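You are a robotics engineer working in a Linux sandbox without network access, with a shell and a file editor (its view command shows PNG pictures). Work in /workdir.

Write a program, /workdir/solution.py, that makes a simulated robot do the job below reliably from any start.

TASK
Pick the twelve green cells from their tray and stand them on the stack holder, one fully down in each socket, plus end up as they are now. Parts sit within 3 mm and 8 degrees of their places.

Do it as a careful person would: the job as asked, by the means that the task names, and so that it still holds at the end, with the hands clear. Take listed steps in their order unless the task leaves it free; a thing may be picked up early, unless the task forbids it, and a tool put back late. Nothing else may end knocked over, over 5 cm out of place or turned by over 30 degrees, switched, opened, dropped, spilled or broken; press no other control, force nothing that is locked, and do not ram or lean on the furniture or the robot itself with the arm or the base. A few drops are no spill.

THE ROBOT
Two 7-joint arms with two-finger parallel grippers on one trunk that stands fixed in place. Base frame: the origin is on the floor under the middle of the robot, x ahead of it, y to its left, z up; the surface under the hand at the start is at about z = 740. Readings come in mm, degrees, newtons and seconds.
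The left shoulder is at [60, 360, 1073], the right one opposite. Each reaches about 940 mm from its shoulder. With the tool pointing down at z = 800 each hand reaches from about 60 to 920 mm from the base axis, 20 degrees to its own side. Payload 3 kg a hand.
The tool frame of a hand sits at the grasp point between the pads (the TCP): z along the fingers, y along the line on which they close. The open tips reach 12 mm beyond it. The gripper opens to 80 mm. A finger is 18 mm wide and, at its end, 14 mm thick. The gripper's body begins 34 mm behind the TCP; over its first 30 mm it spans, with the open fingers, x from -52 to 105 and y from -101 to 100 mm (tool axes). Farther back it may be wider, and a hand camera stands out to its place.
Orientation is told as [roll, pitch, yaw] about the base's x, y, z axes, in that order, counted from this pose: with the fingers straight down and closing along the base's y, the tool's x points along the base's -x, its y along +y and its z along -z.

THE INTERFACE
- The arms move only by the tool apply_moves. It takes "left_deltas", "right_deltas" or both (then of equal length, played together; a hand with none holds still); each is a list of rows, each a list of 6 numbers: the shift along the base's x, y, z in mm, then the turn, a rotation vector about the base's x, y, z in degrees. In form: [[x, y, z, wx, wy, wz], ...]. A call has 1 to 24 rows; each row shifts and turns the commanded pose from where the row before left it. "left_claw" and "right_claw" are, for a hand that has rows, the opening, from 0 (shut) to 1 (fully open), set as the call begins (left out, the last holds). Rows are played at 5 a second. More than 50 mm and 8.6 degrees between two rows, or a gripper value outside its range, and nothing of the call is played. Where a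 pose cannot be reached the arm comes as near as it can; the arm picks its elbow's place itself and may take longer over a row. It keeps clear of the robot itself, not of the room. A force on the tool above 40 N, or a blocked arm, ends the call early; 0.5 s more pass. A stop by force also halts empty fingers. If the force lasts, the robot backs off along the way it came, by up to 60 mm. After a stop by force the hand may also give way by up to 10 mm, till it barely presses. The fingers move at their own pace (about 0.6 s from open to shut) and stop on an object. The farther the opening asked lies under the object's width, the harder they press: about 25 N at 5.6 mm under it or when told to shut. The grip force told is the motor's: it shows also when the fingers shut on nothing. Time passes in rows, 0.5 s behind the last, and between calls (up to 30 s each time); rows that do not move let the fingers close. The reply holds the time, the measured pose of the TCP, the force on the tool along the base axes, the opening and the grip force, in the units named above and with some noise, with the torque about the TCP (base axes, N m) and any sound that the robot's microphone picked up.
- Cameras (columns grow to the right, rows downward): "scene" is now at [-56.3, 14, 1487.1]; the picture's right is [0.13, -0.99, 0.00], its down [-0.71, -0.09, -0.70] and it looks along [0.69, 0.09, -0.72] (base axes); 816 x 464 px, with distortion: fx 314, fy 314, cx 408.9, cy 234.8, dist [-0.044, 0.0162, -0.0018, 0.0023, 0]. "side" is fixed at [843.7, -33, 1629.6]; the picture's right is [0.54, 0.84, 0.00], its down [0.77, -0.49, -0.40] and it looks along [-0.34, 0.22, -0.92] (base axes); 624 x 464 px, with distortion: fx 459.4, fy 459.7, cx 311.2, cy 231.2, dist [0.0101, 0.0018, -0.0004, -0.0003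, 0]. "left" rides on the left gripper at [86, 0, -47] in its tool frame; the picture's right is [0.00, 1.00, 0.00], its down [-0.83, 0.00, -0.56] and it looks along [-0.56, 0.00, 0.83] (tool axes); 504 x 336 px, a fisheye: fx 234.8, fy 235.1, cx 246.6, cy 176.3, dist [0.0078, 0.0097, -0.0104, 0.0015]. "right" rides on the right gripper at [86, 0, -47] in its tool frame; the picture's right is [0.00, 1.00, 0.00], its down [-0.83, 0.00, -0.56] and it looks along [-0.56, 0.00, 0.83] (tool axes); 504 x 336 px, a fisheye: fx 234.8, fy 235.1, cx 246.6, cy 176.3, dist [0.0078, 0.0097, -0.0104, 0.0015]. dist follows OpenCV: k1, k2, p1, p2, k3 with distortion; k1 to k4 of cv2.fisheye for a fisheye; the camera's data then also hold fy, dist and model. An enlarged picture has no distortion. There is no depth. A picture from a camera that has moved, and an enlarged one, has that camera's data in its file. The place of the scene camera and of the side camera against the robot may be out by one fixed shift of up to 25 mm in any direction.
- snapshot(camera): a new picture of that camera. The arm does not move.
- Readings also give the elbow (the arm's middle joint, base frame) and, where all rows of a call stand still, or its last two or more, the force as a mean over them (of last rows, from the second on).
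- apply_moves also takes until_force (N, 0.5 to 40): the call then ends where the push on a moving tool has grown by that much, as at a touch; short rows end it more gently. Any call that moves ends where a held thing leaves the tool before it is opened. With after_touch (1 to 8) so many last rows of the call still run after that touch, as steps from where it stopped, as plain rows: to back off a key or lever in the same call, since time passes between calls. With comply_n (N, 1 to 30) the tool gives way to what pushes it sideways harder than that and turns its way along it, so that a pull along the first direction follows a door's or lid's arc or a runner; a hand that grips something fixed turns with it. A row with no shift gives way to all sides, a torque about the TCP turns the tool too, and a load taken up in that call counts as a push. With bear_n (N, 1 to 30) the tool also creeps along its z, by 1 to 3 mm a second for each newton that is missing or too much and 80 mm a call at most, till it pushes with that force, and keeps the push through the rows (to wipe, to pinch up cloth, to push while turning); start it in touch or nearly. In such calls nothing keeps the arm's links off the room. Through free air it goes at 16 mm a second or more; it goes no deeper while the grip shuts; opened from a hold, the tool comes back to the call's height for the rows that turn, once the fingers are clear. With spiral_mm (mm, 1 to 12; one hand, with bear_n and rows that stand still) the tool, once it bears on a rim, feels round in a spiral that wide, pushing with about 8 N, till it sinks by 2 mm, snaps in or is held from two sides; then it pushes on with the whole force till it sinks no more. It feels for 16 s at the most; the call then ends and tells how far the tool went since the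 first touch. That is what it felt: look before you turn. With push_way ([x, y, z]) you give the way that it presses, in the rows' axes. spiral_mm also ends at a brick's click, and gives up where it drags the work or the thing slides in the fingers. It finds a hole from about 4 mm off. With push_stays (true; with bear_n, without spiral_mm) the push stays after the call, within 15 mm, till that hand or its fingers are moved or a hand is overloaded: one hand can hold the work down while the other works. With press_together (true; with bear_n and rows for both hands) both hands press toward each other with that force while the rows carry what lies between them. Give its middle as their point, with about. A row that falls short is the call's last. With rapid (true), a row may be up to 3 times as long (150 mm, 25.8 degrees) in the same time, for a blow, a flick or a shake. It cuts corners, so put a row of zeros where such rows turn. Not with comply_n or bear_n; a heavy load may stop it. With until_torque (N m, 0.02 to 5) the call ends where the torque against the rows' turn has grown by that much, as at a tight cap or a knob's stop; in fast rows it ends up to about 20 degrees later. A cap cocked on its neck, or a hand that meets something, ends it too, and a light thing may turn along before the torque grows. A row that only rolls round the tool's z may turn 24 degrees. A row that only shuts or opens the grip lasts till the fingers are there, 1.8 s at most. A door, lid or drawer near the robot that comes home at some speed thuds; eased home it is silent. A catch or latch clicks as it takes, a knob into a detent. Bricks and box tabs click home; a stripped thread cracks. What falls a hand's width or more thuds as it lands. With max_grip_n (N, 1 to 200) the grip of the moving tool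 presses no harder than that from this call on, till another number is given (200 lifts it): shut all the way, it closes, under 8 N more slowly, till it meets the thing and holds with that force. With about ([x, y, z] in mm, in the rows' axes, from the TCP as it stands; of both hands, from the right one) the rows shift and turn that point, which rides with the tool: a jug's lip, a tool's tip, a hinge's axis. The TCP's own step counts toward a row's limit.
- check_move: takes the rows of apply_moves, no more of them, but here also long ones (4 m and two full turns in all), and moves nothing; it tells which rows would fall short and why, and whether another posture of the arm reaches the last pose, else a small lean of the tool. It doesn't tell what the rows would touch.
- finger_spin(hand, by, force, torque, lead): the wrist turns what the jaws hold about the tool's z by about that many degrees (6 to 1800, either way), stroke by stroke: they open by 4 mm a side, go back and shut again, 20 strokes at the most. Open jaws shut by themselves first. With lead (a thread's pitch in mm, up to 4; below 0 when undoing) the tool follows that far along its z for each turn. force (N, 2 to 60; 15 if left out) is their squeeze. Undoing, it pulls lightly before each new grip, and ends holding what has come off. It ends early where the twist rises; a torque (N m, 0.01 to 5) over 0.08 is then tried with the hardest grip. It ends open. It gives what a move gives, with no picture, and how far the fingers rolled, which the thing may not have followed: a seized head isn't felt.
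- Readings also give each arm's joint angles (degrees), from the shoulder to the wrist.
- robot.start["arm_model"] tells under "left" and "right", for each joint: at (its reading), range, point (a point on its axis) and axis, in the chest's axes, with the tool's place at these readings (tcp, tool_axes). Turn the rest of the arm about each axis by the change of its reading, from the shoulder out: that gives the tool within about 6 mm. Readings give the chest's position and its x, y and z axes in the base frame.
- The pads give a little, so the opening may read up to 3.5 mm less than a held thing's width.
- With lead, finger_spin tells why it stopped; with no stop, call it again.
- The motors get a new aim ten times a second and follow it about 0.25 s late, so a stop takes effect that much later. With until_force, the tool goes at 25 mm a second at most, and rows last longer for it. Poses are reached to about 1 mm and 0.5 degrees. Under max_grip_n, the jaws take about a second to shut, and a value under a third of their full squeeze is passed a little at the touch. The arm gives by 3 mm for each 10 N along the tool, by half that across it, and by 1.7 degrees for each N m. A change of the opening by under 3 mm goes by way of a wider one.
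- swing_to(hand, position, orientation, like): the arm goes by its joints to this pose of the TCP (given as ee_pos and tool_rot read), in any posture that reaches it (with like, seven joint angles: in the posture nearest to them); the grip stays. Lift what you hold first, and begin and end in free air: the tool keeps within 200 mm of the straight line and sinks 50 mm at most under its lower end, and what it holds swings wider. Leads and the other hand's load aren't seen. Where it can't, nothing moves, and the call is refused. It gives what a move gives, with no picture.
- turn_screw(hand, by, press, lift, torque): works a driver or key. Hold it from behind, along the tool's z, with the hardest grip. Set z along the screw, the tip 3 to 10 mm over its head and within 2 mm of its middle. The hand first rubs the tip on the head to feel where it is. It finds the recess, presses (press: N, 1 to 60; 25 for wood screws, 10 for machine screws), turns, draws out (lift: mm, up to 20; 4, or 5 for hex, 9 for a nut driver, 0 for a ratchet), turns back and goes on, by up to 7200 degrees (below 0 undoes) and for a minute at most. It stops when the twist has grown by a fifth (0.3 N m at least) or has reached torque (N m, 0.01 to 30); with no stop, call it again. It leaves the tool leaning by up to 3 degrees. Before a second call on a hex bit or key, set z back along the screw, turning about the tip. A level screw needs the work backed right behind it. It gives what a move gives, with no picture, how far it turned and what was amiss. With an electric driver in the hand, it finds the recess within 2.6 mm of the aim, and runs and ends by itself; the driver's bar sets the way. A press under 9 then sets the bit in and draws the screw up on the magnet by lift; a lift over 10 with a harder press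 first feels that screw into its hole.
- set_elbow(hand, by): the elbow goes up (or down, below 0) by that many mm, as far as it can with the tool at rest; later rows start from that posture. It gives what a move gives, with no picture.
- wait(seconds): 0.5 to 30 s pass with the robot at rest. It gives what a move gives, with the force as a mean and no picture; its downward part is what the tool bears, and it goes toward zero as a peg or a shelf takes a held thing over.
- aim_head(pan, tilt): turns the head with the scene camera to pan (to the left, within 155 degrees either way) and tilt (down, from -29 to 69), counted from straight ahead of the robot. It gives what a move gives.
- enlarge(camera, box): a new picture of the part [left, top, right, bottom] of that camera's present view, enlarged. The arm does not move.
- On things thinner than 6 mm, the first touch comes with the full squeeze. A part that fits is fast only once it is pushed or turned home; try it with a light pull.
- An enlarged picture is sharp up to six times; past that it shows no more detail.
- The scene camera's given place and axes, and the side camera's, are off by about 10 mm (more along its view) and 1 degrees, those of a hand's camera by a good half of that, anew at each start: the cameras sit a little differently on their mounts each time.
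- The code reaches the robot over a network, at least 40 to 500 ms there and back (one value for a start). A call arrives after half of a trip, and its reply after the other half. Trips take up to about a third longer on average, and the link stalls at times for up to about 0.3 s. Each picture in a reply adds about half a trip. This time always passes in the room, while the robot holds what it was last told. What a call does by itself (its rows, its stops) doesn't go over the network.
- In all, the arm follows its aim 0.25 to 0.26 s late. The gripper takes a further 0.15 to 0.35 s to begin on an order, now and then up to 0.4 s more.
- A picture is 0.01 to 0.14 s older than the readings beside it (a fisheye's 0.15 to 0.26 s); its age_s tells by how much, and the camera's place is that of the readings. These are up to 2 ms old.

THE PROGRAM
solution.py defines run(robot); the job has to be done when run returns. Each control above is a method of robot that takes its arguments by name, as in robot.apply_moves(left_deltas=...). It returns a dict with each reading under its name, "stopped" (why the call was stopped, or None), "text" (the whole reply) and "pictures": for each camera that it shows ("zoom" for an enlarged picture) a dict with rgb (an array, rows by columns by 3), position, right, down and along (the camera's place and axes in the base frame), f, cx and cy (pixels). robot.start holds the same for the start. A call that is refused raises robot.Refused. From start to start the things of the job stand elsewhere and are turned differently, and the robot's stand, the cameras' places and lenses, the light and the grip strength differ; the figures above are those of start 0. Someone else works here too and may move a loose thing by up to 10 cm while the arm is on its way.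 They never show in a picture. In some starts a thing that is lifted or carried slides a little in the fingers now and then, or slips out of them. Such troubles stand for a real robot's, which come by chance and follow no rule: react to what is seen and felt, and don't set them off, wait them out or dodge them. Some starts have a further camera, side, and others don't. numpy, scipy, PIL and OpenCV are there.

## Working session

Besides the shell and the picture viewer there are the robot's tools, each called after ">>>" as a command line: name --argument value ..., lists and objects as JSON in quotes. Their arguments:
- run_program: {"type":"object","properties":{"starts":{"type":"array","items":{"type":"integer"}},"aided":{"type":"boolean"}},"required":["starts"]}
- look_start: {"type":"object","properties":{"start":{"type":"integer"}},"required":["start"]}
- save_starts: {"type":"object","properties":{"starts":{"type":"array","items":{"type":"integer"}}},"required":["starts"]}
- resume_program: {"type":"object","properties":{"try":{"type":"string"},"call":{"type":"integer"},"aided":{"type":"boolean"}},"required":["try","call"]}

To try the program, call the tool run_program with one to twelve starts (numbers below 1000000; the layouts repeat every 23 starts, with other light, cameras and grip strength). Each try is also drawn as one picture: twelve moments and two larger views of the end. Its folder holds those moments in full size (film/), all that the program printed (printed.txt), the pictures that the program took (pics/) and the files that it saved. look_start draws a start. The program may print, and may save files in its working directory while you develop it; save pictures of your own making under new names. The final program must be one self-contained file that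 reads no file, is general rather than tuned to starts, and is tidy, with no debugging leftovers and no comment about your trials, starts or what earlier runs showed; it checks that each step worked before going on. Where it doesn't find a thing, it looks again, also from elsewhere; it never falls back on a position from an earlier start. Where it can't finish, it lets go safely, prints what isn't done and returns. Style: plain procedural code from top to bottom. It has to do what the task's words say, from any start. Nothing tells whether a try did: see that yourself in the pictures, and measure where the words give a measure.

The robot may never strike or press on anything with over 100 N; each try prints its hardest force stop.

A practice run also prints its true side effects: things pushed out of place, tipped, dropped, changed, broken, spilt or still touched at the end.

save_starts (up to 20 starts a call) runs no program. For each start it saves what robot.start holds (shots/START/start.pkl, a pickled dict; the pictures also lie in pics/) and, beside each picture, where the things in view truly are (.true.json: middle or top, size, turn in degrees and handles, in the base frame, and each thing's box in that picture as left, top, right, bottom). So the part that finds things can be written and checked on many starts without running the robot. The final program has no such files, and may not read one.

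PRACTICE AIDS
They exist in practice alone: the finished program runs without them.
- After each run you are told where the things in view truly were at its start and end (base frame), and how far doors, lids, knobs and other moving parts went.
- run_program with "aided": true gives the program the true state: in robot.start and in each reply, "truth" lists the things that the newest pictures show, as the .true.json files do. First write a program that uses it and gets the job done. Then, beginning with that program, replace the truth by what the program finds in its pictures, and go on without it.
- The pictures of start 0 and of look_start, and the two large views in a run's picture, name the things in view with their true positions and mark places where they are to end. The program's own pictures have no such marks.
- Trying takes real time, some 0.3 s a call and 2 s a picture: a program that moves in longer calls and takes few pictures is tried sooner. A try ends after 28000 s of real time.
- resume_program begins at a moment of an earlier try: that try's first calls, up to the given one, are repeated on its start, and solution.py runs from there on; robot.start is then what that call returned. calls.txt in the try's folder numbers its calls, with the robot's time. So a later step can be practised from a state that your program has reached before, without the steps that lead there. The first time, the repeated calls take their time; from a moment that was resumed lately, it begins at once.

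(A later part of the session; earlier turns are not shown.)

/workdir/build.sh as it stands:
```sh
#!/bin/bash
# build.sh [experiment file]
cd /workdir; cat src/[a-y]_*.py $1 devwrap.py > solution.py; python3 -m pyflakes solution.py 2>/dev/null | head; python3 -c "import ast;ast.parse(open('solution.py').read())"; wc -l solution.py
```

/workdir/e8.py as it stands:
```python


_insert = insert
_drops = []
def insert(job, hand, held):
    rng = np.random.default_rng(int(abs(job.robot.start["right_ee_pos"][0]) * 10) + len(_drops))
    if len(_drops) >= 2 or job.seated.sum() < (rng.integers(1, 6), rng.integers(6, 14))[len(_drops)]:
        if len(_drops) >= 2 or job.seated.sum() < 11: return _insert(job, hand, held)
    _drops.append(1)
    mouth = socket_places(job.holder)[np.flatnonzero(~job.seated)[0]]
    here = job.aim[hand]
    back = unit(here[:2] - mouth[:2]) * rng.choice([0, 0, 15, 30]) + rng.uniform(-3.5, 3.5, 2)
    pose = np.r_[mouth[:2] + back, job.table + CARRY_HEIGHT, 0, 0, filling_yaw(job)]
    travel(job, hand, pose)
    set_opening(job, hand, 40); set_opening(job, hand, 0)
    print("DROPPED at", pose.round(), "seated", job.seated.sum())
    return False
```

```bash
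cd /workdir && cat src/e_fit.py src/g_move.py src/h_look.py
```

```text
def outline_of(view, cell):
    """Points on a cell's edges in a view, the outward ways there, and which lie on the groove.

    The groove is the dark line inside the white ring; all other points bound the green."""
    toward = view.eye - cell.top
    above = toward @ cell.axis
    toward = toward - above * cell.axis
    facing = CELL_RADIUS / np.linalg.norm(toward)
    toward = unit(toward)
    side = np.cross(cell.axis, toward)
    ways = circle_ways(cell.axis, 40)
    near = ways @ toward - min(facing, 1)
    flanks = np.repeat(unit(facing * toward + np.array([side, -side])), 14, 0)
    parts = [(ways[(near < -0.1) & (above > 25)], GROOVE_RADIUS, 0.0, 0),
             (ways[near > 0.25], CELL_RADIUS, BEVEL, 1),
             (ways[near > 0.25 if above > -CELL_LENGTH else near < -0.25], CELL_RADIUS, CELL_LENGTH - BEVEL, -1),
             (flanks, CELL_RADIUS, np.tile(np.linspace(8, 61, 14), 2)[:, None], None)]
    points, outward = [], []
    for ways, radius, depth, end in parts:
        points.append(cell.top - depth * cell.axis + radius * ways)
        tangent = cell.axis if end is None else np.cross(cell.axis, ways)
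        normal = unit(np.cross(tangent, points[-1] - view.eye))
        outward.append(normal * np.sign(np.sum(normal * (end * cell.axis if end else ways), 1))[:, None])
    return np.vstack(points), np.vstack(outward), np.repeat(range(4), [len(p) for p in points])


def fit_cell(views, cell, stiffness, reaches=(3.0, 1.5, 1.0)):
    """Fit a cell's pose to its edges, and tell what share of them was found there.

    stiffness is a 6 x 6 matrix that holds the shift of the top, and the turn, near the guess.
    A seventh unknown takes up the blur, which makes the green seem wider or narrower."""
    stiffness = np.pad(stiffness, (0, 1)) + np.diag([0] * 6 + [10])
    fitted, total = cell, np.zeros(7)
    for reach in reaches:
        slopes, offsets, count = [], [], 0
        for view in views:
            points, outward, parts = outline_of(view, fitted)
            green = parts > 0
            points = points + total[6] * outward * green[:, None]
            count += len(points)
            for part, cue in ((~green, -view.grey), (green, view.chroma)):
                offset, found = edge_offsets(view, cue, points[part], outward[part], reach, 0.06)
                lever = np.radians(np.cross(points[part] - fitted.top, outward[part]))
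                slopes.append(np.c_[outward[part], lever, green[part]][found])
                offsets.append(offset[found])
        slopes, offsets = np.vstack(slopes), np.concatenate(offsets)
        step = np.zeros(7)
        for scale in np.geomspace(reach, reach / 5, 6):
            weight = 1 / (1 + ((slopes @ step - offsets) / scale) ** 2)
            step = np.linalg.solve((slopes.T * weight) @ slopes + stiffness,
                                   (slopes.T * weight) @ offsets - stiffness @ total)
        total += step
        fitted = make_cell(cell.top + total[:3],
                           Rotation.from_rotvec(total[3:6], degrees=True).apply(cell.axis))
    return fitted, np.sum(abs(slopes @ step - offsets) < 0.5) / count


def best_fit(views, guesses, stiffness):
    """Fit from several guesses; a later guess must do clearly better than an earlier one."""
    best = (guesses[0], 0.0)
    for guess in guesses:
        cell, share = fit_cell(views, guess, stiffness)
        if share > best[1] + 0.04:
            best = (cell, share)
        if share > 0.88:
            break
    return best


def search_green(views, known, place, table):
    """Middle and axis, at any tilt, of the cell near a place that best fills the views' green.

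    The green of known cells is left out. Random poses are tried, then ever nearer the best."""
    greens = [view.lime * (1 - outline_mask(view, known, 1.5)) for view in views]
    random = np.random.default_rng(0)
    middles = np.r_[place[:2], table + 50] + random.uniform(-1, 1, (24000, 3)) * [35, 35, 42]
    axes = unit(random.normal(size=middles.shape))
    probes = np.array([(along, across, front, weight) for along in np.linspace(-30, 30, 7) for across, front, weight
                       in ((0, 9, 1), (-6.5, 6, 1), (6.5, 6, 1), (-12, 0, -0.7), (12, 0, -0.7))]
                      + [(along, 0, 9, -1.5) for along in (-42, -36, 36, 42)])
    for spread in (4.0, 3.0, 2.0, 1.0, 0.5, 0.0):
        score = -gap(middles, place) / 40
        for view, green in zip(views, greens):
            side = unit(np.cross(axes, view.eye - middles))
            points = middles[:, None] + probes[:, :3] @ np.stack([axes, side, np.cross(side, axes)], 1)
            score += sample(view, green, points, 0) @ probes[:, 3]
        best = np.repeat(np.argsort(-score)[:40], 40)
        middles = middles[best] + spread * random.normal(size=(len(best), 3))
        axes = unit(axes[best] + spread / 25 * random.normal(size=(len(best), 3)))
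    return middles[0], axes[0]


def find_any_cell(views, known, place, table):
    """The exact pose of a cell near a place, lying, leaning or standing; None if there is none."""
    middle, axis = search_green(views, known, place, table)
    guesses = [make_cell(middle + reach * way, way) for reach in (35, 32.5, 30) for way in (axis, -axis)]
    cell, share = best_fit(views, guesses, np.diag([0.05] * 6))
    print("study", middle_of(cell).round(1), cell.axis.round(2), round(share, 2), [np.round([plus_evidence(v, end) for v in views], 2) for end in (cell, turned_round(cell))])  # DEV
    if share < 0.5:
        return None
    return max(cell, turned_round(cell), key=lambda end: sum(plus_evidence(view, end) for view in views))


# ---------------------------------------------------------------- moving

def measured_pose(job, hand):
    pose = np.r_[job.state[hand + "_ee_pos"], job.state[hand + "_tool_rot"]]
    pose[5] += 360 * round((job.aim[hand][5] - pose[5]) / 360)
    return pose


def shifted(pose, shift):
    return np.r_[pose[:3] + shift, pose[3:]]


def at_height(pose, z):
    return np.r_[pose[:2], z, pose[3:]]


def backed_off(pose, distance):
    return shifted(pose, -distance * tool_axes(pose[3:])[:, 2])


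def rows_between(start, goal, step, turn=8.0):
    change = goal - start
    count = int(max(np.linalg.norm(change[:3]) / step, abs(change[3:]).sum() / turn)) + 1
    way = np.linspace(start, goal, count + 1)
    turns = Rotation.from_euler("xyz", way[:, 3:], degrees=True)
    return np.c_[np.diff(way[:, :3], axis=0), (turns[1:] * turns[:-1].inv()).as_rotvec(degrees=True)]


def play(job, hand, rows, goal=None, opening=None, **options):
    """Play rows that lead to goal, if that is known. Tells whether they ran to their end."""
    if opening is not None:
        options[hand + "_claw"] = opening / FULL_OPENING
    for first in range(0, len(rows), 24):
        options[hand + "_deltas"] = rows[first:first + 24].tolist()
        job.state = job.robot.apply_moves(**options)
        if job.state["stopped"]:
            break
    if goal is not None and not job.state["stopped"]:
        job.aim[hand] = goal
        if abs(measured_pose(job, hand) - goal).max() < 6:
            return True
    job.aim[hand] = measured_pose(job, hand)
    return goal is None and not job.state["stopped"]


def move(job, hand, *way, opening=None):
    """Go through free air along straight lines and come to rest."""
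    rows = []
    for start, goal in zip([job.aim[hand], *way], way):
        rows += [rows_between(start, goal, 40.0), np.zeros((1, 6))]
    return play(job, hand, np.vstack(rows + [np.zeros((1, 6))]), way[-1], opening)


def feel(job, hand, *way, slow=False, force=4.0):
    """Go along straight lines, the last of them slowly if asked, and stop at a touch."""
    steps = [45.0] * (len(way) - 1) + [1.5 if slow else 45.0]
    rows = [rows_between(*leg) for leg in zip([job.aim[hand], *way], way, steps)]
    return play(job, hand, np.vstack(rows + [np.zeros((1, 6))]), way[-1], until_force=force)


def correct(job, hand, tolerance):
    """Take up what the joints' friction has left of the last move."""
    goal = job.aim[hand]
    for _ in range(2):
        if np.linalg.norm((measured_pose(job, hand) - goal)[:3]) > tolerance:
            job.aim[hand] = measured_pose(job, hand)
            feel(job, hand, goal, slow=True)


def set_opening(job, hand, opening):
    """Open or shut the fingers at rest, and tell how wide they then stand."""
    play(job, hand, np.zeros((4, 6)), job.aim[hand], opening)
    return job.state[hand + "_width"]


def is_holding(job, hand):
    return job.state[hand + "_width"] > 12 and job.state[hand + "_finger_force"] > 3


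def route(job, hand, goal):
    """The way to a pose: up clear of the cells first, and drawn in to turn if it is far out."""
    def drawn_in(pose):
        arm = (pose[:3] - shoulder(job, hand)) * [1, 1, 0]
        return shifted(pose, unit(arm) * np.clip(np.linalg.norm(arm), 480, 740) - arm)

    here, way = job.aim[hand], []
    if here[2] < job.table + 125:
        here = at_height(here, job.table + CARRY_HEIGHT)
        way.append(here)
    if not all(in_reach(job, hand, pose) for pose in np.linspace(here, goal, 12)[1:-1]):
        way += [drawn_in(here), drawn_in(goal)]
    return way + [goal]


def use_hand(job, hand):
    """Get the other hand out of this one's way."""
    if job.active != hand:
        park(job, other_hand(hand))
        job.active = hand


def travel(job, hand, goal, opening=None):
    use_hand(job, hand)
    return move(job, hand, *route(job, hand, goal), opening=opening)


def park(job, hand):
    move(job, hand, *route(job, hand, np.array([400, 540 * SIDE[hand], job.table + 260, 0, 0, 0])))


def unwind(job, hand):
    """Swing the arm back to its first posture if the shoulder has wound up towards its limits."""
    usual = job.robot.start[hand + "_joint angles"]
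    if abs(job.state[hand + "_joint angles"][2] - usual[2]) > 85:
        high = np.array([480, 360 * SIDE[hand], job.table + 300, 0, 0, 0])
        travel(job, hand, high)
        try:
            job.state = job.robot.swing_to(hand=hand, position=high[:3].tolist(),
                                           orientation=high[3:].tolist(), like=list(map(float, usual)))
            job.aim[hand] = measured_pose(job, hand)
            print("unwound", hand, np.round(job.state[hand + "_joint angles"]), job.aim[hand].round(1), job.state["stopped"])  # DEV
        except job.robot.Refused as refusal:
            print("The arm stays in its posture:", refusal)


def other_hand(hand):
    return "left" if hand == "right" else "right"


# ---------------------------------------------------------------- reach and room

def shoulder(job, hand):
    return job.state["chest position"] + np.array([60.0, 360.0 * SIDE[hand], 0.0])


def outward_yaw(job, hand, point):
    """The yaw at which the hand's camera is on the side of the shoulder."""
    return bearing(point[:3] - shoulder(job, hand))


def wrist_place(job, hand, pose):
    """Where the wrist is, which sits beside the hand's axis, on the side of the shoulder."""
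    fingers = tool_axes(pose[3:])[:, 2]
    aside = np.cross(fingers, np.cross(UP, pose[:3] - shoulder(job, hand)))
    return pose[:3] - WRIST_BACK * fingers - WRIST_ASIDE * unit(aside)


def in_reach(job, hand, pose, spare=0.0):
    """A quick test of the arm's length and of the wrist's range."""
    length = np.linalg.norm(wrist_place(job, hand, pose) - shoulder(job, hand))
    twist = (outward_yaw(job, hand, pose) - pose[5]) * SIDE[hand]
    return WRIST_REACH[0] + spare < length < WRIST_REACH[1] - spare and -105 < twist < 197


def can_follow(job, hand, goal, *further):
    """Ask the robot whether the arm gets to goal, and on from there along straight lines."""
    way = route(job, hand, goal) + list(further)
    rows = [rows_between(start, end, 300.0, 45.0) for start, end in zip([job.aim[hand], *way], way)]
    reply = job.robot.check_move(**{hand + "_deltas": np.vstack(rows)[:24].tolist()})
    return "every row is in reach" in reply["text"]


def box_face(x, y, z, step):
    """Points that fill a box, given by its spans."""
    spans = [np.linspace(low, high, int((high - low) / step) + 2 if high > low else 1)
             for low, high in (x, y, z)]
    return np.stack(np.meshgrid(*spans), -1).reshape(-1, 3)


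@lru_cache
def hand_points(opening):
    """Points on those faces of the open hand that come near things, in the tool's axes."""
    finger = np.vstack([box_face((-9, 9), (0, 14 + flare), (z, z), 7) + [0, opening / 2, 0]
                        for z, flare in ((TIP, 0), (0, 0), (-12, 4), (-23, 16))])
    return np.vstack([finger, finger * [1, -1, 1],
                      box_face((-32, 32), (-101, 101), (-34, -34), 12),
                      box_face((-52, 105), (-28, 28), (-34, -34), 12),
                      box_face((-52, -52), (-28, 28), (-100, -46), 14),
                      box_face((-32, -32), (-101, 101), (-100, -46), 14),
                      box_face((-52, -52), (-60, 60), (-300, -114), 16)])


def distance_to_cells(points, cells):
    """For each cell, how near these points come to it."""
    tops = np.array([cell.top for cell in cells]).reshape(-1, 1, 3)
    axes = np.array([cell.axis for cell in cells]).reshape(-1, 1, 3)
    along = np.sum((points - tops) * axes, -1)
    across = np.linalg.norm(points - tops - along[..., None] * axes, axis=-1) - CELL_RADIUS
    beyond = abs(along + CELL_LENGTH / 2) - CELL_LENGTH / 2
    return np.hypot(np.maximum(across, 0), np.maximum(beyond, 0)).min(1, initial=99)


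def free_radius(job, points):
    """How far around these places the table has been seen bare; below zero where it is not."""
    index = (points[..., :2] - job.floor[0, 0, :2]) / FLOOR_STEP
    return map_coordinates(job.free, np.moveaxis(index, -1, 0), order=1, cval=-99)


def room_for_hand(job, hand, pose, opening, things_height, taken=None):
    """How near the hand comes to other cells, and to things so high where the table isn't bare."""
    points = np.vstack([pose[:3] + hand_points(opening) @ tool_axes(pose[3:]).T,
                        wrist_place(job, hand, pose) + box_face((-36, 36), (-36, 36), (-50, -50), 16)])
    points = points[points[:, 2] < job.table + TALL_THINGS + 15]
    heights = points[:, 2] - job.table
    others = [cell for cell in job.cells + seated_cells(job) if cell is not taken]
    to_things = np.maximum(heights - things_height, free_radius(job, points)).min(initial=99)
    return distance_to_cells(points, others).min(initial=99), to_things if heights.min(initial=99) > 0 else -99


# ---------------------------------------------------------------- looking about

def view_from(job, hand, picture):
    pose = measured_pose(job, hand)
    return place_camera(make_view(picture, pose[:3], pose[3:]), job.mount[hand])


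def snapshot(job, hand):
    return view_from(job, hand, job.robot.snapshot(camera=hand)["pictures"][hand])


def close_up(job, hand, points):
    """An enlarged view of these points of the room."""
    lens, pose = job.lens[hand], measured_pose(job, hand)
    lens.tcp, lens.axes = pose[:3], tool_axes(pose[3:])
    pixels = project(place_camera(lens, job.mount[hand]), points)
    size = np.array(lens.light.shape[::-1])
    half = np.clip(np.ptp(pixels, axis=0).max() / 2, 42, 125)
    middle = np.clip((pixels.min(0) + pixels.max(0)) / 2, half, size - half)
    box = np.r_[middle - half, middle + half].astype(int).tolist()
    return view_from(job, hand, job.robot.enlarge(camera=hand, box=box)["pictures"]["zoom"])


def around_cell(cell, margin):
    ring = circle_ways(cell.axis, 16) * (CELL_RADIUS + margin)
    return np.vstack([cell.top + cell.axis * margin + ring,
                      cell.top - cell.axis * (CELL_LENGTH + margin) + ring])


def looking_pose(job, hand, target, yaw, pitch, distance, slant):
    """The pose whose camera has target at this distance, slant degrees off the fingers' way."""
    sight = np.array([-np.sin(np.radians(slant)), 0, np.cos(np.radians(slant))])
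    return np.r_[target[:3] - tool_axes([0, pitch, yaw]) @ (job.mount[hand][0] + distance * sight),
                 0, pitch, yaw]


def poses_round(job, hand, target):
    """Poses in reach that show a place from different sides."""
    outward, own = outward_yaw(job, hand, target), -SIDE[hand]
    poses = [looking_pose(job, hand, target, outward + own * turn, *rest) for turn, *rest in (
        (-70, 0, 240, 25), (0, 22, 165, 30), (0, 0, 175, 42), (90, 0, 170, 25), (170, 22, 190, 35),
        (-30, -12, 290, 42), (0, -20, 300, 38), (30, -12, 290, 42), (-70, 20, 200, 25), (180, 0, 200, 35))]
    return [pose for pose in poses if in_reach(job, hand, pose, 5)]


def survey_poses(job):
    """Hands and poses that see the table: first the work area, then more of it and other sides."""
    near, far = (460,), (460, 645, 830)
    for height, yaw, y, xs in ((300, 0, -520, near), (230, 0, -180, far), (230, 0, 180, far), (300, 0, 420, near),
                               (200, 80, 260, far), (200, 80, 0, far), (200, 80, -260, far),
                               (300, 0, -520, far), (300, 0, 520, far), (200, -80, 100, far), (200, -80, -100, far)):
        hand = "left" if y > 0 else "right"
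        for x in xs:
            pose = np.array([x, y, job.table + height, 0, 0, -SIDE[hand] * yaw])
            while not in_reach(job, hand, pose, 5) and pose[0] > x - 100:
                pose[0] -= 10
            if in_reach(job, hand, pose):
                yield hand, pose


def find_holder(job):
    """Look for the holder in the first pictures, and then all over the table."""
    def first_views():
        yield from job.lens.values()
        for hand, pose in survey_poses(job):
            travel(job, hand, pose)
            yield snapshot(job, hand)

    for view in first_views():
        score, holder = match_holder(view, view.eye - 150 * view.axes[:, 0], 360, 2.0,
                                     job.table + HOLDER_HEIGHT, np.arange(0, 360, 10))
        if score > 0.68:
            job.holder = holder
            job.inserter = min(SIDE, key=lambda hand: gap(holder, shoulder(job, hand)))
            if calibrate(job, job.inserter, False):
                job.table = job.holder[2] - HOLDER_HEIGHT
                return True
    return False


def calibrate(job, hand, holder_known):
    """Learn the camera's true mount, and the holder's pose, from views of the empty sockets."""
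    views = []
    for pose in poses_round(job, hand, job.holder)[:3 if holder_known else 5]:
        travel(job, hand, pose, opening=OPEN_TO_TAKE)
        view = close_up(job, hand, job.holder[:3] + 62 * circle_ways(UP, 8))
        score, view.holder = match_holder(view, job.holder, 90, 1.0, job.holder[2],
                                          job.holder[3] + np.arange(-6, 7, 3))
        if score > 0.45:
            views.append(view)
    if len(views) < (1 if holder_known else 3):
        return False
    guess = job.holder if holder_known else views[0].holder
    mount, holder, agreeing = fit_mount(views, job.mount[hand], guess, holder_known)
    print("calibrated", hand, len(views), mount[0].round(2), holder.round(2), round(agreeing, 2))  # DEV
    if agreeing > 0.4:
        job.mount[hand], job.holder = mount, holder
    return agreeing > 0.4


def seated_tops(job):
    return socket_places(job.holder) + (CELL_LENGTH - SOCKET_DEPTH) * UP


def seated_cells(job):
    return [make_cell(top) for top in seated_tops(job)[job.seated]]


def look(job, hand, held=None):
    """Take a picture and bring the loose cells and the bare table up to date from it."""
    view = snapshot(job, hand)
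    known = seated_cells(job) + ([] if held is None else [cell_in_room(job, hand, held)])
    hidden = outline_mask(view, known, 3.0)
    found = [cell for cell in find_standing(view, job.table + CELL_LENGTH)
             if sample(view, hidden, cell.top[None]) < 0.5]
    unclear = [cell for cell in job.cells
               if not in_clear_view(view, cell.top, 45) or sample(view, hidden, cell.top[None]) > 0.5]
    found += [cell for cell in find_lying(view, job.table, known + found + list(filter(is_standing, unclear)))
              if all(gap(middle_of(cell), place) > 15 for place in job.lookalikes)]
    job.cells = found + [cell for cell in unclear
                         if all(gap(middle_of(new), middle_of(cell)) >= 16 for new in found)]
    job.floor[..., 2] = job.table
    covered = outline_mask(view, known + job.cells, 4.0)
    seen = in_clear_view(view, job.floor) & (sample(view, covered, job.floor) < 0.5)
    job.bare[seen] = sample(view, view.bare, job.floor[seen]) > 0.5
    for cell in found:
        line = cell.top - np.outer(np.linspace(0, CELL_LENGTH, 9), cell.axis)
        job.bare[gap(job.floor[:, :, None], line).min(2) < CELL_RADIUS + 9] = 1
    bare = cv2.medianBlur(job.bare, 3)
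    job.free = (distance_transform_edt(bare) - distance_transform_edt(1 - bare)) * FLOOR_STEP
    return view


def check_sockets(job):
    """See which sockets hold a cell that is fully down."""
    hand, tops = job.inserter, seated_tops(job)
    travel(job, hand, looking_pose(job, hand, tops.mean(0), filling_yaw(job), 0, 150, 36))
    view = close_up(job, hand, tops.mean(0) + 58 * circle_ways(UP, 8))
    rings = [ring for ring in find_rings(view, tops.mean(0), 60, 0.5)
             if np.percentile(ring_whiteness(view, ring), 20) > 0.1]
    job.seated = np.array([any(gap(ring, top) < 3.5 for ring in rings) for top in tops])
    job.cells = [cell for cell in job.cells if all(gap(cell.top, top) > 6 for top in tops[job.seated])]
```

```bash
cd /workdir && cat src/j_take.py src/k_put.py src/m_run.py; cat devwrap.py
```

```text
# ---------------------------------------------------------------- taking a cell

def cell_in_room(job, hand, held):
    """Where a cell is that is given in the tool's axes."""
    pose = measured_pose(job, hand)
    axes = tool_axes(pose[3:])
    return make_cell(pose[:3] + axes @ held.top, axes @ held.axis)


def cell_in_hand(job, hand, cell):
    pose = measured_pose(job, hand)
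    axes = tool_axes(pose[3:])
    return make_cell((cell.top - pose[:3]) @ axes, cell.axis @ axes)


def filling_yaw(job):
    """The yaw that puts the camera over the rows that are filled first."""
    return (job.holder[3] + 180) % 360 - 180


def grip_pose(cell, yaw, pitch, depth, beyond):
    """The pose that has the cell's axis, depth below its top, so far beyond the TCP."""
    place = cell.top - depth * cell.axis - beyond * tool_axes([0, pitch, yaw])[:, 2]
    return np.r_[place, 0, pitch, yaw]


def is_direct(job, cell):
    """Whether the inserting hand can take this cell from straight above."""
    pose = grip_pose(cell, outward_yaw(job, job.inserter, cell.top), 0, TOP_GRIP, TIP)
    return is_standing(cell) and in_reach(job, job.inserter, pose, 12)


def tries_at(job, cell):
    """How often a cell in this place has been tried since the work last got on."""
    return sum(np.linalg.norm(middle_of(cell) - place) < 15 for place in job.tried)


def hand_for(job, cell):
    """The inserting hand if it will do; else the nearer one, and both in turn after failures."""
    if is_direct(job, cell):
        return job.inserter
    nearer, farther = sorted(SIDE, key=lambda hand: gap(cell.top, shoulder(job, hand)))
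    return farther if tries_at(job, cell) % 2 and gap(cell.top, shoulder(job, farther)) < 800 else nearer


def gap_to_lying(job, point):
    """How far a place is from the nearest lying cell."""
    return min((gap(point, middle_of(cell)) for cell in job.cells if not is_standing(cell)), default=1e3)


def standing_grips(job, hand, cell):
    """Ways to take a standing cell: cost, pose, opening and what to do with the cell next."""
    outward, own = outward_yaw(job, hand, cell.top), -SIDE[hand]
    yaws = outward + own * np.arange(-100, 190, 10.0)
    if is_direct(job, cell) and gap_to_lying(job, cell.top) > ELBOW_ROOM:
        for yaw in yaws:
            pose = grip_pose(cell, yaw, 0, TOP_GRIP, TIP)
            yield abs(yaw - filling_yaw(job)) / 30, pose, OPEN_TO_TAKE, "insert"
        return
    for yaw in yaws:
        yield abs(yaw - outward) / 30, grip_pose(cell, yaw, 0, 20, TIP), OPEN_TO_TAKE, "stand"
    for turn in range(140, 200, 10):
        for lean, beyond in ((10, 0), (20, 0), (28, 0), (35, 0), (35, 6), (42, 6), (42, 9), (48, 9), (48, 12)):
            pose = grip_pose(cell, outward + own * turn, lean, 11, beyond)
            yield 4 + lean / 4 + beyond + abs(turn - 180) / 20, pose, OPEN_TO_TAKE, "stand"


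def over_table(pitch):
    """How far beyond the TCP a lying cell must be for fingertips at this pitch to clear the table."""
    pitch = np.radians(abs(pitch))
    return TIP + (9 * np.sin(pitch) + 2.5 - CELL_RADIUS) / np.cos(pitch)


def lying_grips(cell):
    """Ways to take a lying or leaning cell, to stand it up or else to lay it where there is room.

    For tight places the fingers may also come askew, less deep, off centre or on the two ends."""
    rise = np.degrees(np.arcsin(cell.axis[2]))
    for quarter, pitch in product(range(-5, 6), (RAISING_PITCH, 0, 15, 30, 40)):
        yaw = bearing(cell.axis) + 90 * quarter
        camera_end = (-1, 0, 1, 0)[quarter % 4]
        laid_pitch = pitch - camera_end * rise
        if camera_end and -35 <= laid_pitch + 90 * camera_end <= 76:
            yield abs(pitch) / 5, grip_pose(cell, yaw, pitch, RAISING_GRIP, over_table(pitch)), OPEN_TO_TAKE, "stand"
        if not -20 <= laid_pitch <= 43:
            continue
        for skew, shallower, offset in product((0, -12, 12), (0, 1, 2), range(-3, 4)):
            cost = 23 + abs(pitch) / 5 + abs(skew) / 2 + 5 * shallower + abs(offset)
            beyond = max(over_table(pitch), over_table(laid_pitch)) + shallower * (2.5 if camera_end else 4.5)
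            if camera_end and beyond < TIP - 0.5:
                pose = grip_pose(cell, yaw + skew, pitch, CELL_LENGTH / 2 + 9 * offset, beyond)
                yield cost, pose, OPEN_TO_LEAVE + 2, "lay"
            elif not camera_end and abs(rise) < 9 and beyond < TIP + 3:
                pose = grip_pose(cell, yaw + skew, pitch, CELL_LENGTH / 2, beyond)
                yield cost + 10, shifted(pose, 2.5 * offset * heading(yaw)), FULL_OPENING - 3, "lay"


def choose_grip(job, hand, cell):
    """The best grip that the arm reaches, that spares other cells and has not failed; or None.

    Grips that rely on things being lower than usual wait while clearing cells away may help."""
    crowded = (not is_standing(cell) and tries_at(job, cell) < 2
               and any(is_standing(other) and gap(other.top, middle_of(cell)) < ELBOW_ROOM for other in job.cells))
    ranked = []
    for cost, pose, opening, use in standing_grips(job, hand, cell) if is_standing(cell) else lying_grips(cell):
        if in_reach(job, hand, pose):
            to_cells, to_things = room_for_hand(job, hand, pose, opening, LOW_THINGS, cell)
            if to_cells > 2.5 and to_things > (2.5 if crowded else -25):
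                cost += (10 * (not in_reach(job, hand, pose, 8)) - min(to_cells, to_things, 15)
                         + 40 * (to_things < 2.5) + 30 * sum(abs(pose - old).max() < 3 for old in job.missed))
                ranked.append(SimpleNamespace(cost=cost, pose=pose, opening=opening, use=use))
    for grip in sorted(ranked, key=lambda grip: grip.cost)[:8]:
        use_hand(job, hand)
        if can_follow(job, hand, hover_pose(job, grip.pose), grip.pose):
            return grip
    return None


def hover_pose(job, pose):
    drop = -tool_axes(pose[3:])[2, 2]
    return backed_off(pose, (job.table + CARRY_HEIGHT - 15 - pose[2]) / drop)


def nearest_cell(job, point, within):
    near = [cell for cell in job.cells if gap(middle_of(cell), point) < within]
    return min(near, key=lambda cell: gap(middle_of(cell), point), default=None)


def forget(job, cell):
    job.cells = [other for other in job.cells if other is not cell]


def study(job, hand, cell):
    """Find out from close views how a cell that does not plainly stand lies or leans.

    Gives the cell, or None if it is none, and the views. Each new try looks from other sides.
    A standing cell close by counts only if two views show it."""
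    place, views, sightings = np.r_[middle_of(cell)[:2], job.table + 45], [], []
    poses = poses_round(job, hand, place)
    for pose in np.roll(poses, -tries_at(job, cell), axis=0)[:3]:
        travel(job, hand, pose, opening=OPEN_TO_TAKE)
        look(job, hand)
        sightings += [other.top for other in job.cells if is_standing(other)]
        views.append(close_up(job, hand, np.vstack([place + 55 * circle_ways(UP, 8) + z * UP for z in (-45, 20)])))
    standing = [other for other in job.cells if is_standing(other) and (
        gap(other.top, place) > 70 or sum(gap(other.top, top) < 12 for top in sightings) > 1)]
    seen = find_any_cell(views, seated_cells(job) + standing, place, job.table) if len(views) > 1 else None
    middle = place if seen is None else middle_of(seen)
    job.cells = standing + [other for other in job.cells if not is_standing(other) and gap(middle_of(other), middle) > 30]
    if seen is None:
        job.lookalikes.append(place)
    else:
        job.cells.append(seen)
    return seen, views


def look_again(job, hand, cell):
    """Bring a cell's pose up to date from near by. Gives it, or None, and the views of it."""
    if is_standing(cell):
        grip = choose_grip(job, hand, cell)
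        if grip is None:
            print("no grip", hand, cell.top.round(), cell.axis.round(1))  # DEV
            return None, []
        travel(job, hand, hover_pose(job, grip.pose), opening=grip.opening)
        view = look(job, hand)
        cell = nearest_cell(job, middle_of(cell), 40)
        if cell is None or is_standing(cell):
            return cell, [view]
    return study(job, hand, cell)


def take(job, hand, cell):
    """Grip a cell. Gives it in the tool's axes and the grip's use, or None."""
    cell, views = look_again(job, hand, cell)
    suited = cell is not None and (hand == job.inserter or not is_direct(job, cell))
    grip = choose_grip(job, hand, cell) if suited else None
    if grip is None:
        print("not taken", hand, cell and (cell.top.round(), cell.axis.round(1)))  # DEV
        return None
    travel(job, hand, hover_pose(job, grip.pose), opening=grip.opening)
    if not feel(job, hand, backed_off(grip.pose, 28)):
        job.missed.append(grip.pose)
        return None
    view = close_up(job, hand, around_cell(cell, 8))
    sight = (views[0].eye - cell.top) / (views[0].eye[2] - cell.top[2])
    guesses = [make_cell(cell.top + rise * sight, cell.axis) for rise in (0, 4, 8)]
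    seen, share = best_fit(views + [view], guesses, np.diag([0.05] * 3 + [50] * 3))
    print("take", hand, grip.use, cell.top.round(1), "fit", (seen.top - cell.top).round(1), round(share, 2), grip.pose[3:].round(), round(green_on_ring(view, seen), 1))  # DEV
    wrong_end = unit(view.eye - seen.top) @ seen.axis > 0.3 and green_on_ring(view, seen) > 0.5
    if share < 0.5 or wrong_end and grip.use != "lay":
        job.missed.append(grip.pose)
        return None
    pose = shifted(grip.pose, seen.top - cell.top)
    if feel(job, hand, backed_off(pose, 22), pose):
        correct(job, hand, 1.3)
    if np.linalg.norm((measured_pose(job, hand) - pose)[:3]) < (3.0 if grip.use == "insert" else 4.5):
        set_opening(job, hand, 0)
    if not is_holding(job, hand):
        print("  missed", (measured_pose(job, hand) - pose).round(1), job.state["stopped"])  # DEV
        job.missed.append(grip.pose)
        set_opening(job, hand, grip.opening)
        feel(job, hand, backed_off(job.aim[hand], 30))
        return None
    forget(job, cell)
    held = cell_in_hand(job, hand, seen)
    if abs(held.axis[1]) > 0.7:
        axis = np.sign(held.axis) * [0, 1, 0]
        return make_cell(middle_of(held) * [1, 0, 1] + axis * CELL_LENGTH / 2, axis), grip.use
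    return make_cell(held.top * [1, 0, 1], unit(held.axis * [1, 0, 1])), grip.use


def measure_held(job, hand, held):
    """See how the cell sits in the fingers now, as it may have slid; None if it is gone."""
    if not is_holding(job, hand):
        return None
    guess = cell_in_room(job, hand, held)
    view = close_up(job, hand, around_cell(guess, 10))
    guesses = [make_cell(guess.top - slide * UP,
                         Rotation.from_rotvec(tilt * view.axes[:, 1], degrees=True).apply(guess.axis))
               for tilt in (0, -6, 6, -12, 12) for slide in (0, 3, 6, 9, -3)]
    seen, share = best_fit([view], guesses, np.diag([0.05] * 6))
    new = cell_in_hand(job, hand, seen)
    print("held", held.top.round(1), "change", (new.top - held.top).round(1), np.degrees(new.axis - held.axis).round(1), round(share, 2))  # DEV
    return new if share > 0.55 else held


# ---------------------------------------------------------------- putting a cell down

def pose_for(held, middle, axis, angles):
    """The pose, turned about as angles, that brings the held cell's middle and axis there."""
    axes = tool_axes(angles)
    hinge = np.cross(axes @ held.axis, axis)
    turn = hinge * np.arccos(np.clip(axes @ held.axis @ axis, -1, 1)) / (np.linalg.norm(hinge) + 1e-9)
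    axes = Rotation.from_rotvec(turn).as_matrix() @ axes
    new = Rotation.from_matrix(axes @ TOOL_DOWN).as_euler("xyz", degrees=True)
    new[2] += 360 * round((angles[2] - new[2]) / 360)
    return np.r_[middle - axes @ middle_of(held), new]


def tips_height(pose):
    """Height of the lowest corner of the fingertips round a cell."""
    return (pose[:3] + box_face((-9, 9), (-23, 23), (TIP, TIP), 50) @ tool_axes(pose[3:]).T)[:, 2].min()


def is_roomy(job, hand, pose, opening, things_height):
    return in_reach(job, hand, pose, 25) and min(room_for_hand(job, hand, pose, opening, things_height)) > 12


def free_spots(job, hand, use):
    """Places on bare table for a cell that is to stand or lie there, the best first."""
    spots = job.floor[::4, ::4].reshape(-1, 3)
    room = free_radius(job, spots)
    for cell in job.cells:
        needed = CELL_RADIUS if is_standing(cell) else ELBOW_ROOM - 20
        room = np.minimum(room, gap(spots, middle_of(cell)) - needed)
    for pose in job.missed:
        room = np.minimum(room, gap(spots, pose))
    distance = gap(spots, shoulder(job, job.inserter if use == "stand" else hand))
    costs = (gap(spots, job.aim[hand]) / 25 + gap(spots, job.holder) / 50 + 30 * (distance > 760)
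             - np.minimum(room, 50 if use == "stand" else 125))
    fit = (room > 30) & (distance > (350 if use == "stand" else 460))
    return spots[fit][np.argsort(costs[fit])]


def spot_options(job, hand, held, use):
    """Poses that stand or lay the held cell on bare table, the best first, with the cell's axis.

    A cell is laid only so that it can be stood up from there."""
    here = job.aim[hand]
    twist = here[5] - outward_yaw(job, hand, here)
    lean = np.degrees(np.arctan2(held.axis[0], -held.axis[2]))
    turns = [twist] + sorted(-SIDE[hand] * np.arange(-90, 190, 45), key=lambda turn: abs(turn - twist))
    if use == "stand" and lean > 45:
        turns = (0, -30, 30, -60, 60, -85, 85)
    for spot in free_spots(job, hand, use)[:500]:
        outward = outward_yaw(job, hand, spot)
        for turn in turns:
            if use == "stand":
                yield pose_for(held, spot + CELL_LENGTH / 2 * UP, UP, [0, lean, outward + turn]), UP
                continue
            angles = [0, here[4], outward + turn]
            axis = unit(tool_axes(angles) @ held.axis * [1, 1, 0])
            laid = make_cell(spot + CELL_RADIUS * UP + CELL_LENGTH / 2 * axis, axis)
            raising = grip_pose(laid, bearing(-axis), RAISING_PITCH, RAISING_GRIP, over_table(RAISING_PITCH))
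            if axis @ heading(outward) < -0.3 and is_roomy(job, hand, raising, OPEN_TO_TAKE, LOW_THINGS):
                yield pose_for(held, middle_of(laid), axis, angles), axis


def over_spot(job, hand, pose):
    """The pose high over a spot from which the hand, tilted as it is now, sees that spot."""
    return np.r_[pose[:2], job.table + CARRY_HEIGHT, job.aim[hand][3:5], pose[5]]


def choose_spot(job, hand, held, use, opening):
    """The best pose to put the held cell down, if it can be with the whole hand over bare table."""
    for things_height in (TALL_THINGS, LOW_THINGS):
        roomy = ((pose, axis) for pose, axis in spot_options(job, hand, held, use)
                 if is_roomy(job, hand, pose, opening, things_height))
        for pose, axis in islice(roomy, 15):
            over = over_spot(job, hand, pose)
            if can_follow(job, hand, over, at_height(pose, over[2]), pose):
                print("  spot", things_height)  # DEV
                return pose, axis
    return None


def let_go(job, hand, opening):
    set_opening(job, hand, opening)
    away = backed_off(job.aim[hand], 24)
    move(job, hand, away, at_height(away, max(away[2], job.table + CARRY_HEIGHT)))


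def put_on_table(job, hand, held, use):
    """Stand or lay the held cell on a free spot. Tells whether that worked."""
    opening = min(job.state[hand + "_width"] + 16, FULL_OPENING)
    for _ in range(5):
        spot = choose_spot(job, hand, held, use, opening) if is_holding(job, hand) else None
        if spot is None:
            return False
        pose, axis = spot
        middle = pose[:3] + tool_axes(pose[3:]) @ middle_of(held)
        if not travel(job, hand, over_spot(job, hand, pose)):
            continue
        look(job, hand, held)
        if (min(room_for_hand(job, hand, pose, opening, LOW_THINGS)) < 8 or free_radius(job, middle[None]) < 20
                or nearest_cell(job, middle, 34) is not None):
            print("  spot not free", middle.round())  # DEV
            continue
        above = at_height(pose, job.table + CARRY_HEIGHT)
        if abs(above - job.aim[hand]).max() > 1:
            move(job, hand, above)
        held = measure_held(job, hand, held)
        if held is None:
            return False
        pose = pose_for(held, middle, axis, pose[3:])
        move(job, hand, at_height(pose, above[2]))
        if any(feel(job, hand, shifted(pose, 6 * UP), force=3.0) for _ in range(2)):
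            feel(job, hand, shifted(pose, -8 * UP), slow=True, force=3.0)
        print("put", use, middle.round(1), pose[3:].round(), "off by", (measured_pose(job, hand) - pose)[:3].round(1))  # DEV
        if is_holding(job, hand) and measured_pose(job, hand)[2] < pose[2] + 7:
            job.cells.append(make_cell(middle + CELL_LENGTH / 2 * axis, axis))
            let_go(job, hand, opening)
            return True
        job.bare[gap(job.floor, middle) < 20] = 0
        job.free = np.minimum(job.free, gap(job.floor, middle) - 20)
    return False


def put_down_anyhow(job, hand):
    """Lower the held cell where the hand is, until it touches, and let go."""
    if is_holding(job, hand):
        feel(job, hand, at_height(job.aim[hand], job.table + TIP), force=3.0)
        let_go(job, hand, min(job.state[hand + "_width"] + 12, FULL_OPENING))


def circling(radius):
    """Rows that swing out to a small circle, go round it and come back."""
    count = int(6 * radius) + 2
    way = np.vstack([np.zeros(3), radius * heading(np.linspace(0, 360, count)), np.zeros(3)])
    return np.c_[np.diff(way, axis=0), np.zeros((count + 1, 3))]


def feel_into_socket(job, hand, held, pose, deepest):
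    """From just over the rim, work the cell down to the deepest pose. Tells whether it is in."""
    def is_in():
        return measured_pose(job, hand)[2] < (pose[2] + deepest[2]) / 2

    feel(job, hand, deepest, slow=True, force=3.0)
    tried = "straight"  # DEV
    for radius in (1.5, 2.5):
        if is_holding(job, hand) and not is_in():
            play(job, hand, circling(radius), bear_n=2)
            tried = radius  # DEV
    if is_holding(job, hand) and not is_in():
        play(job, hand, np.zeros((3, 6)), bear_n=3, spiral_mm=4)
        tried = "spiral"  # DEV
    print("  socket", tried, (measured_pose(job, hand) - pose).round(1), "deepest", round(deepest[2] - pose[2], 1), is_in())  # DEV
    return is_holding(job, hand) and is_in()


def insert(job, hand, held):
    """Put the held cell into the next free socket and let it go. Tells whether that worked."""
    mouths = socket_places(job.holder)
    mouth = mouths[np.flatnonzero(~job.seated)[0]]
    away = sum((unit(mouth - other) for other in mouths[job.seated] if gap(mouth, other) < 24), np.zeros(3))
    away = 3.5 * away / max(np.linalg.norm(away), 0.9)
    middle, angles = mouth + CELL_LENGTH / 2 * UP, np.array([0, 0, filling_yaw(job)])
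    sticking_out = CELL_LENGTH - SOCKET_DEPTH
    for _ in range(3):
        pose = pose_for(held, middle, UP, angles)
        travel(job, hand, at_height(shifted(pose, away), job.table + CARRY_HEIGHT))
        held = measure_held(job, hand, held)
        if held is None:
            return False
        pose = pose_for(held, middle, UP, angles)
        depth = min(tips_height(pose) - mouth[2] - sticking_out - 1.0, SOCKET_DEPTH - 2)
        if depth < 2.5:
            break
        if not feel(job, hand, shifted(pose, away + (sticking_out + 8) * UP),
                    shifted(pose, away + 25 * UP), shifted(pose, 3 * UP)):
            continue
        correct(job, hand, 0.6)
        if feel_into_socket(job, hand, held, pose, shifted(pose, -depth * UP)):
            if measured_pose(job, hand)[2] < pose[2] - depth - 0.5:
                move(job, hand, at_height(job.aim[hand], pose[2] - depth))
            set_opening(job, hand, OPEN_TO_LEAVE)
            return True
        if not is_holding(job, hand):
            return False
    put_on_table(job, hand, held, "stand")
    return False


# ---------------------------------------------------------------- the job

def new_job(robot):
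    start = robot.start
    floor = level_grid((600, 0), 700, FLOOR_STEP, TABLE_GUESS)[60:220]
    job = SimpleNamespace(
        robot=robot, state=start, aim={}, lens={}, mount={}, active=None, inserter=None,
        table=TABLE_GUESS, holder=None, seated=np.zeros(len(SOCKETS), bool), cells=[],
        lookalikes=[], missed=[], tried=[],
        floor=floor, bare=np.zeros(floor.shape[:2], np.uint8), free=np.zeros(floor.shape[:2]))
    for hand in SIDE:
        picture = start["pictures"][hand]
        job.aim[hand] = np.r_[start[hand + "_ee_pos"], start[hand + "_tool_rot"]]
        to_tool = tool_axes(job.aim[hand][3:]).T
        job.mount[hand] = (to_tool @ (picture["position"] - job.aim[hand][:3]),
                           to_tool @ np.transpose([picture[way] for way in ("right", "down", "along")]))
        job.lens[hand] = view_from(job, hand, picture)
    return job


def next_cell(job):
    """Lying cells come first, then what stands in their way, then the present hand's cells."""
    return min((cell for cell in job.cells if tries_at(job, cell) < TRIES), default=None, key=lambda cell: (
        tries_at(job, cell), min(gap_to_lying(job, middle_of(cell)), ELBOW_ROOM),
        hand_for(job, cell) != job.active, not is_direct(job, cell), gap(cell.top, job.holder)))


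def count_missing(job):
    return np.sum(~job.seated) - len(job.cells)


def search(job, poses):
    """Look from these poses until all cells are accounted for."""
    for hand, pose in poses:
        if count_missing(job) <= 0 and next_cell(job) is not None:
            return
        travel(job, hand, pose, opening=OPEN_TO_TAKE)
        look(job, hand)


def handle(job, cell):
    """Bring one cell a step nearer to its socket. Tells whether it now stands where it should."""
    hand = hand_for(job, cell)
    unwind(job, hand)
    taken = take(job, hand, cell)
    if taken is None:
        return False
    held, use = taken
    before = job.seated.sum()
    done = insert(job, hand, held) if use == "insert" else put_on_table(job, hand, held, use)
    if not done:
        print("  not done", job.state["stopped"], job.state[hand + "_width"], job.aim[hand].round())  # DEV
        put_down_anyhow(job, hand)
        for place in (job.aim[hand], cell.top):
            poses = poses_round(job, hand, np.r_[place[:2], job.table + 60])
            search(job, [(hand, pose) for pose in poses[:1]])
    if use == "insert":
        check_sockets(job)
        print("seated", job.seated.sum(), "t", job.state["time_s"])  # DEV
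        return job.seated.sum() > before
    return done and use == "stand"


def fill_holder(job):
    """Survey the table and handle cell after cell, searching again whenever one is missing."""
    calibrate(job, other_hand(job.inserter), True)
    for hand, pose in islice(survey_poses(job), 8):
        travel(job, hand, pose, opening=OPEN_TO_TAKE)
        look(job, hand)
    print("cells", len(job.cells), "lying", sum(not is_standing(c) for c in job.cells), "t", job.state["time_s"])  # DEV
    given_up = most_seated = stalled = 0
    while not job.seated.all() and stalled < 30:
        if count_missing(job) > given_up or next_cell(job) is None:
            print("search", count_missing(job))  # DEV
            job.lookalikes = []
            search(job, survey_poses(job))
            given_up = max(count_missing(job), 0)
        cell = next_cell(job)
        if cell is None:
            return
        job.tried = [] if handle(job, cell) else job.tried + [middle_of(cell)]
        stalled = 0 if job.seated.sum() > most_seated else stalled + 1
        most_seated = max(most_seated, job.seated.sum())


def run(robot):
    job = new_job(robot)
    try:
        if find_holder(job):
            fill_holder(job)
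        else:
            print("The stack holder was not found.")
    except robot.Refused as refusal:
        print("The robot refused a step:", refusal)
    for hand in SIDE:
        put_down_anyhow(job, hand)
        park(job, hand)
    print("Done." if job.seated.all() else f"Not done: {np.sum(~job.seated)} of the sockets are empty.")


# ===== development only =====
import pickle, traceback, time as _time
np.set_printoptions(suppress=True, linewidth=200)
class _Log:
    def __init__(s, robot):
        s._r = robot; s.start = robot.start; s.Refused = robot.Refused; s.log = [("start", {}, s._strip(robot.start))]
    def _strip(s, o):
        o = dict(o)
        if o.get("pictures"):
            o["pictures"] = {k: {**p, "rgb": cv2.imencode(".png", np.asarray(p["rgb"]), [cv2.IMWRITE_PNG_COMPRESSION, 1])[1]} for k, p in o["pictures"].items()}
        return o
    def __getattr__(s, name):
        f = getattr(s._r, name)
        def call(**kw):
            o = f(**kw); s.log.append((name, kw, s._strip(o)))
            if o.get("stopped") and "as much as was asked" not in o["stopped"]: print("   [call %d %s stopped: %s]" % (len(s.log) - 1, name, o["stopped"][:150]))
            if "sound" in o.get("text", "") or "microphone" in o.get("text", ""): print("   [call %d %s]" % (len(s.log) - 1, [l for l in o["text"].split("\n") if "sound" in l or "microphone" in l]))
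            return o
        return call
_run = run
_jobs = []
_new_job = new_job
def new_job(robot):
    _jobs.append(_new_job(robot)); return _jobs[-1]
def run(robot):
    import builtins, io
    r = _Log(robot); out = open("dev.txt", "w"); t0 = _time.time()
    global print
    print = lambda *a: (builtins.print("#%d" % (len(r.log) - 1), *a, file=out), out.flush())
    try:
        (globals().get("experiment") or _run)(r)
    except Exception:
        print(traceback.format_exc()); builtins.print(traceback.format_exc())
    finally:
        pickle.dump((_jobs[-1].mount, _jobs[-1].holder, _jobs[-1].bare), open("job.pkl", "wb"))
        pickle.dump(r.log, open("log.pkl", "wb"))
        builtins.print("calls", len(r.log), "real s", round(_time.time() - t0), "cpu", round(_time.process_time()))
```

```bash
cd /workdir && ./build.sh e8.py && ls runs | sed 's/_start.*//' | sort | uniq -c | tail -4 && ls -d runs/017*
```

```text
1389 solution.py
      8 014
     12 015
     12 016
     10 017
runs/017_start55
runs/017_start56
runs/017_start57
runs/017_start58
runs/017_start59
runs/017_start60
runs/017_start61
runs/017_start63
runs/017_start64
runs/017_start76
```

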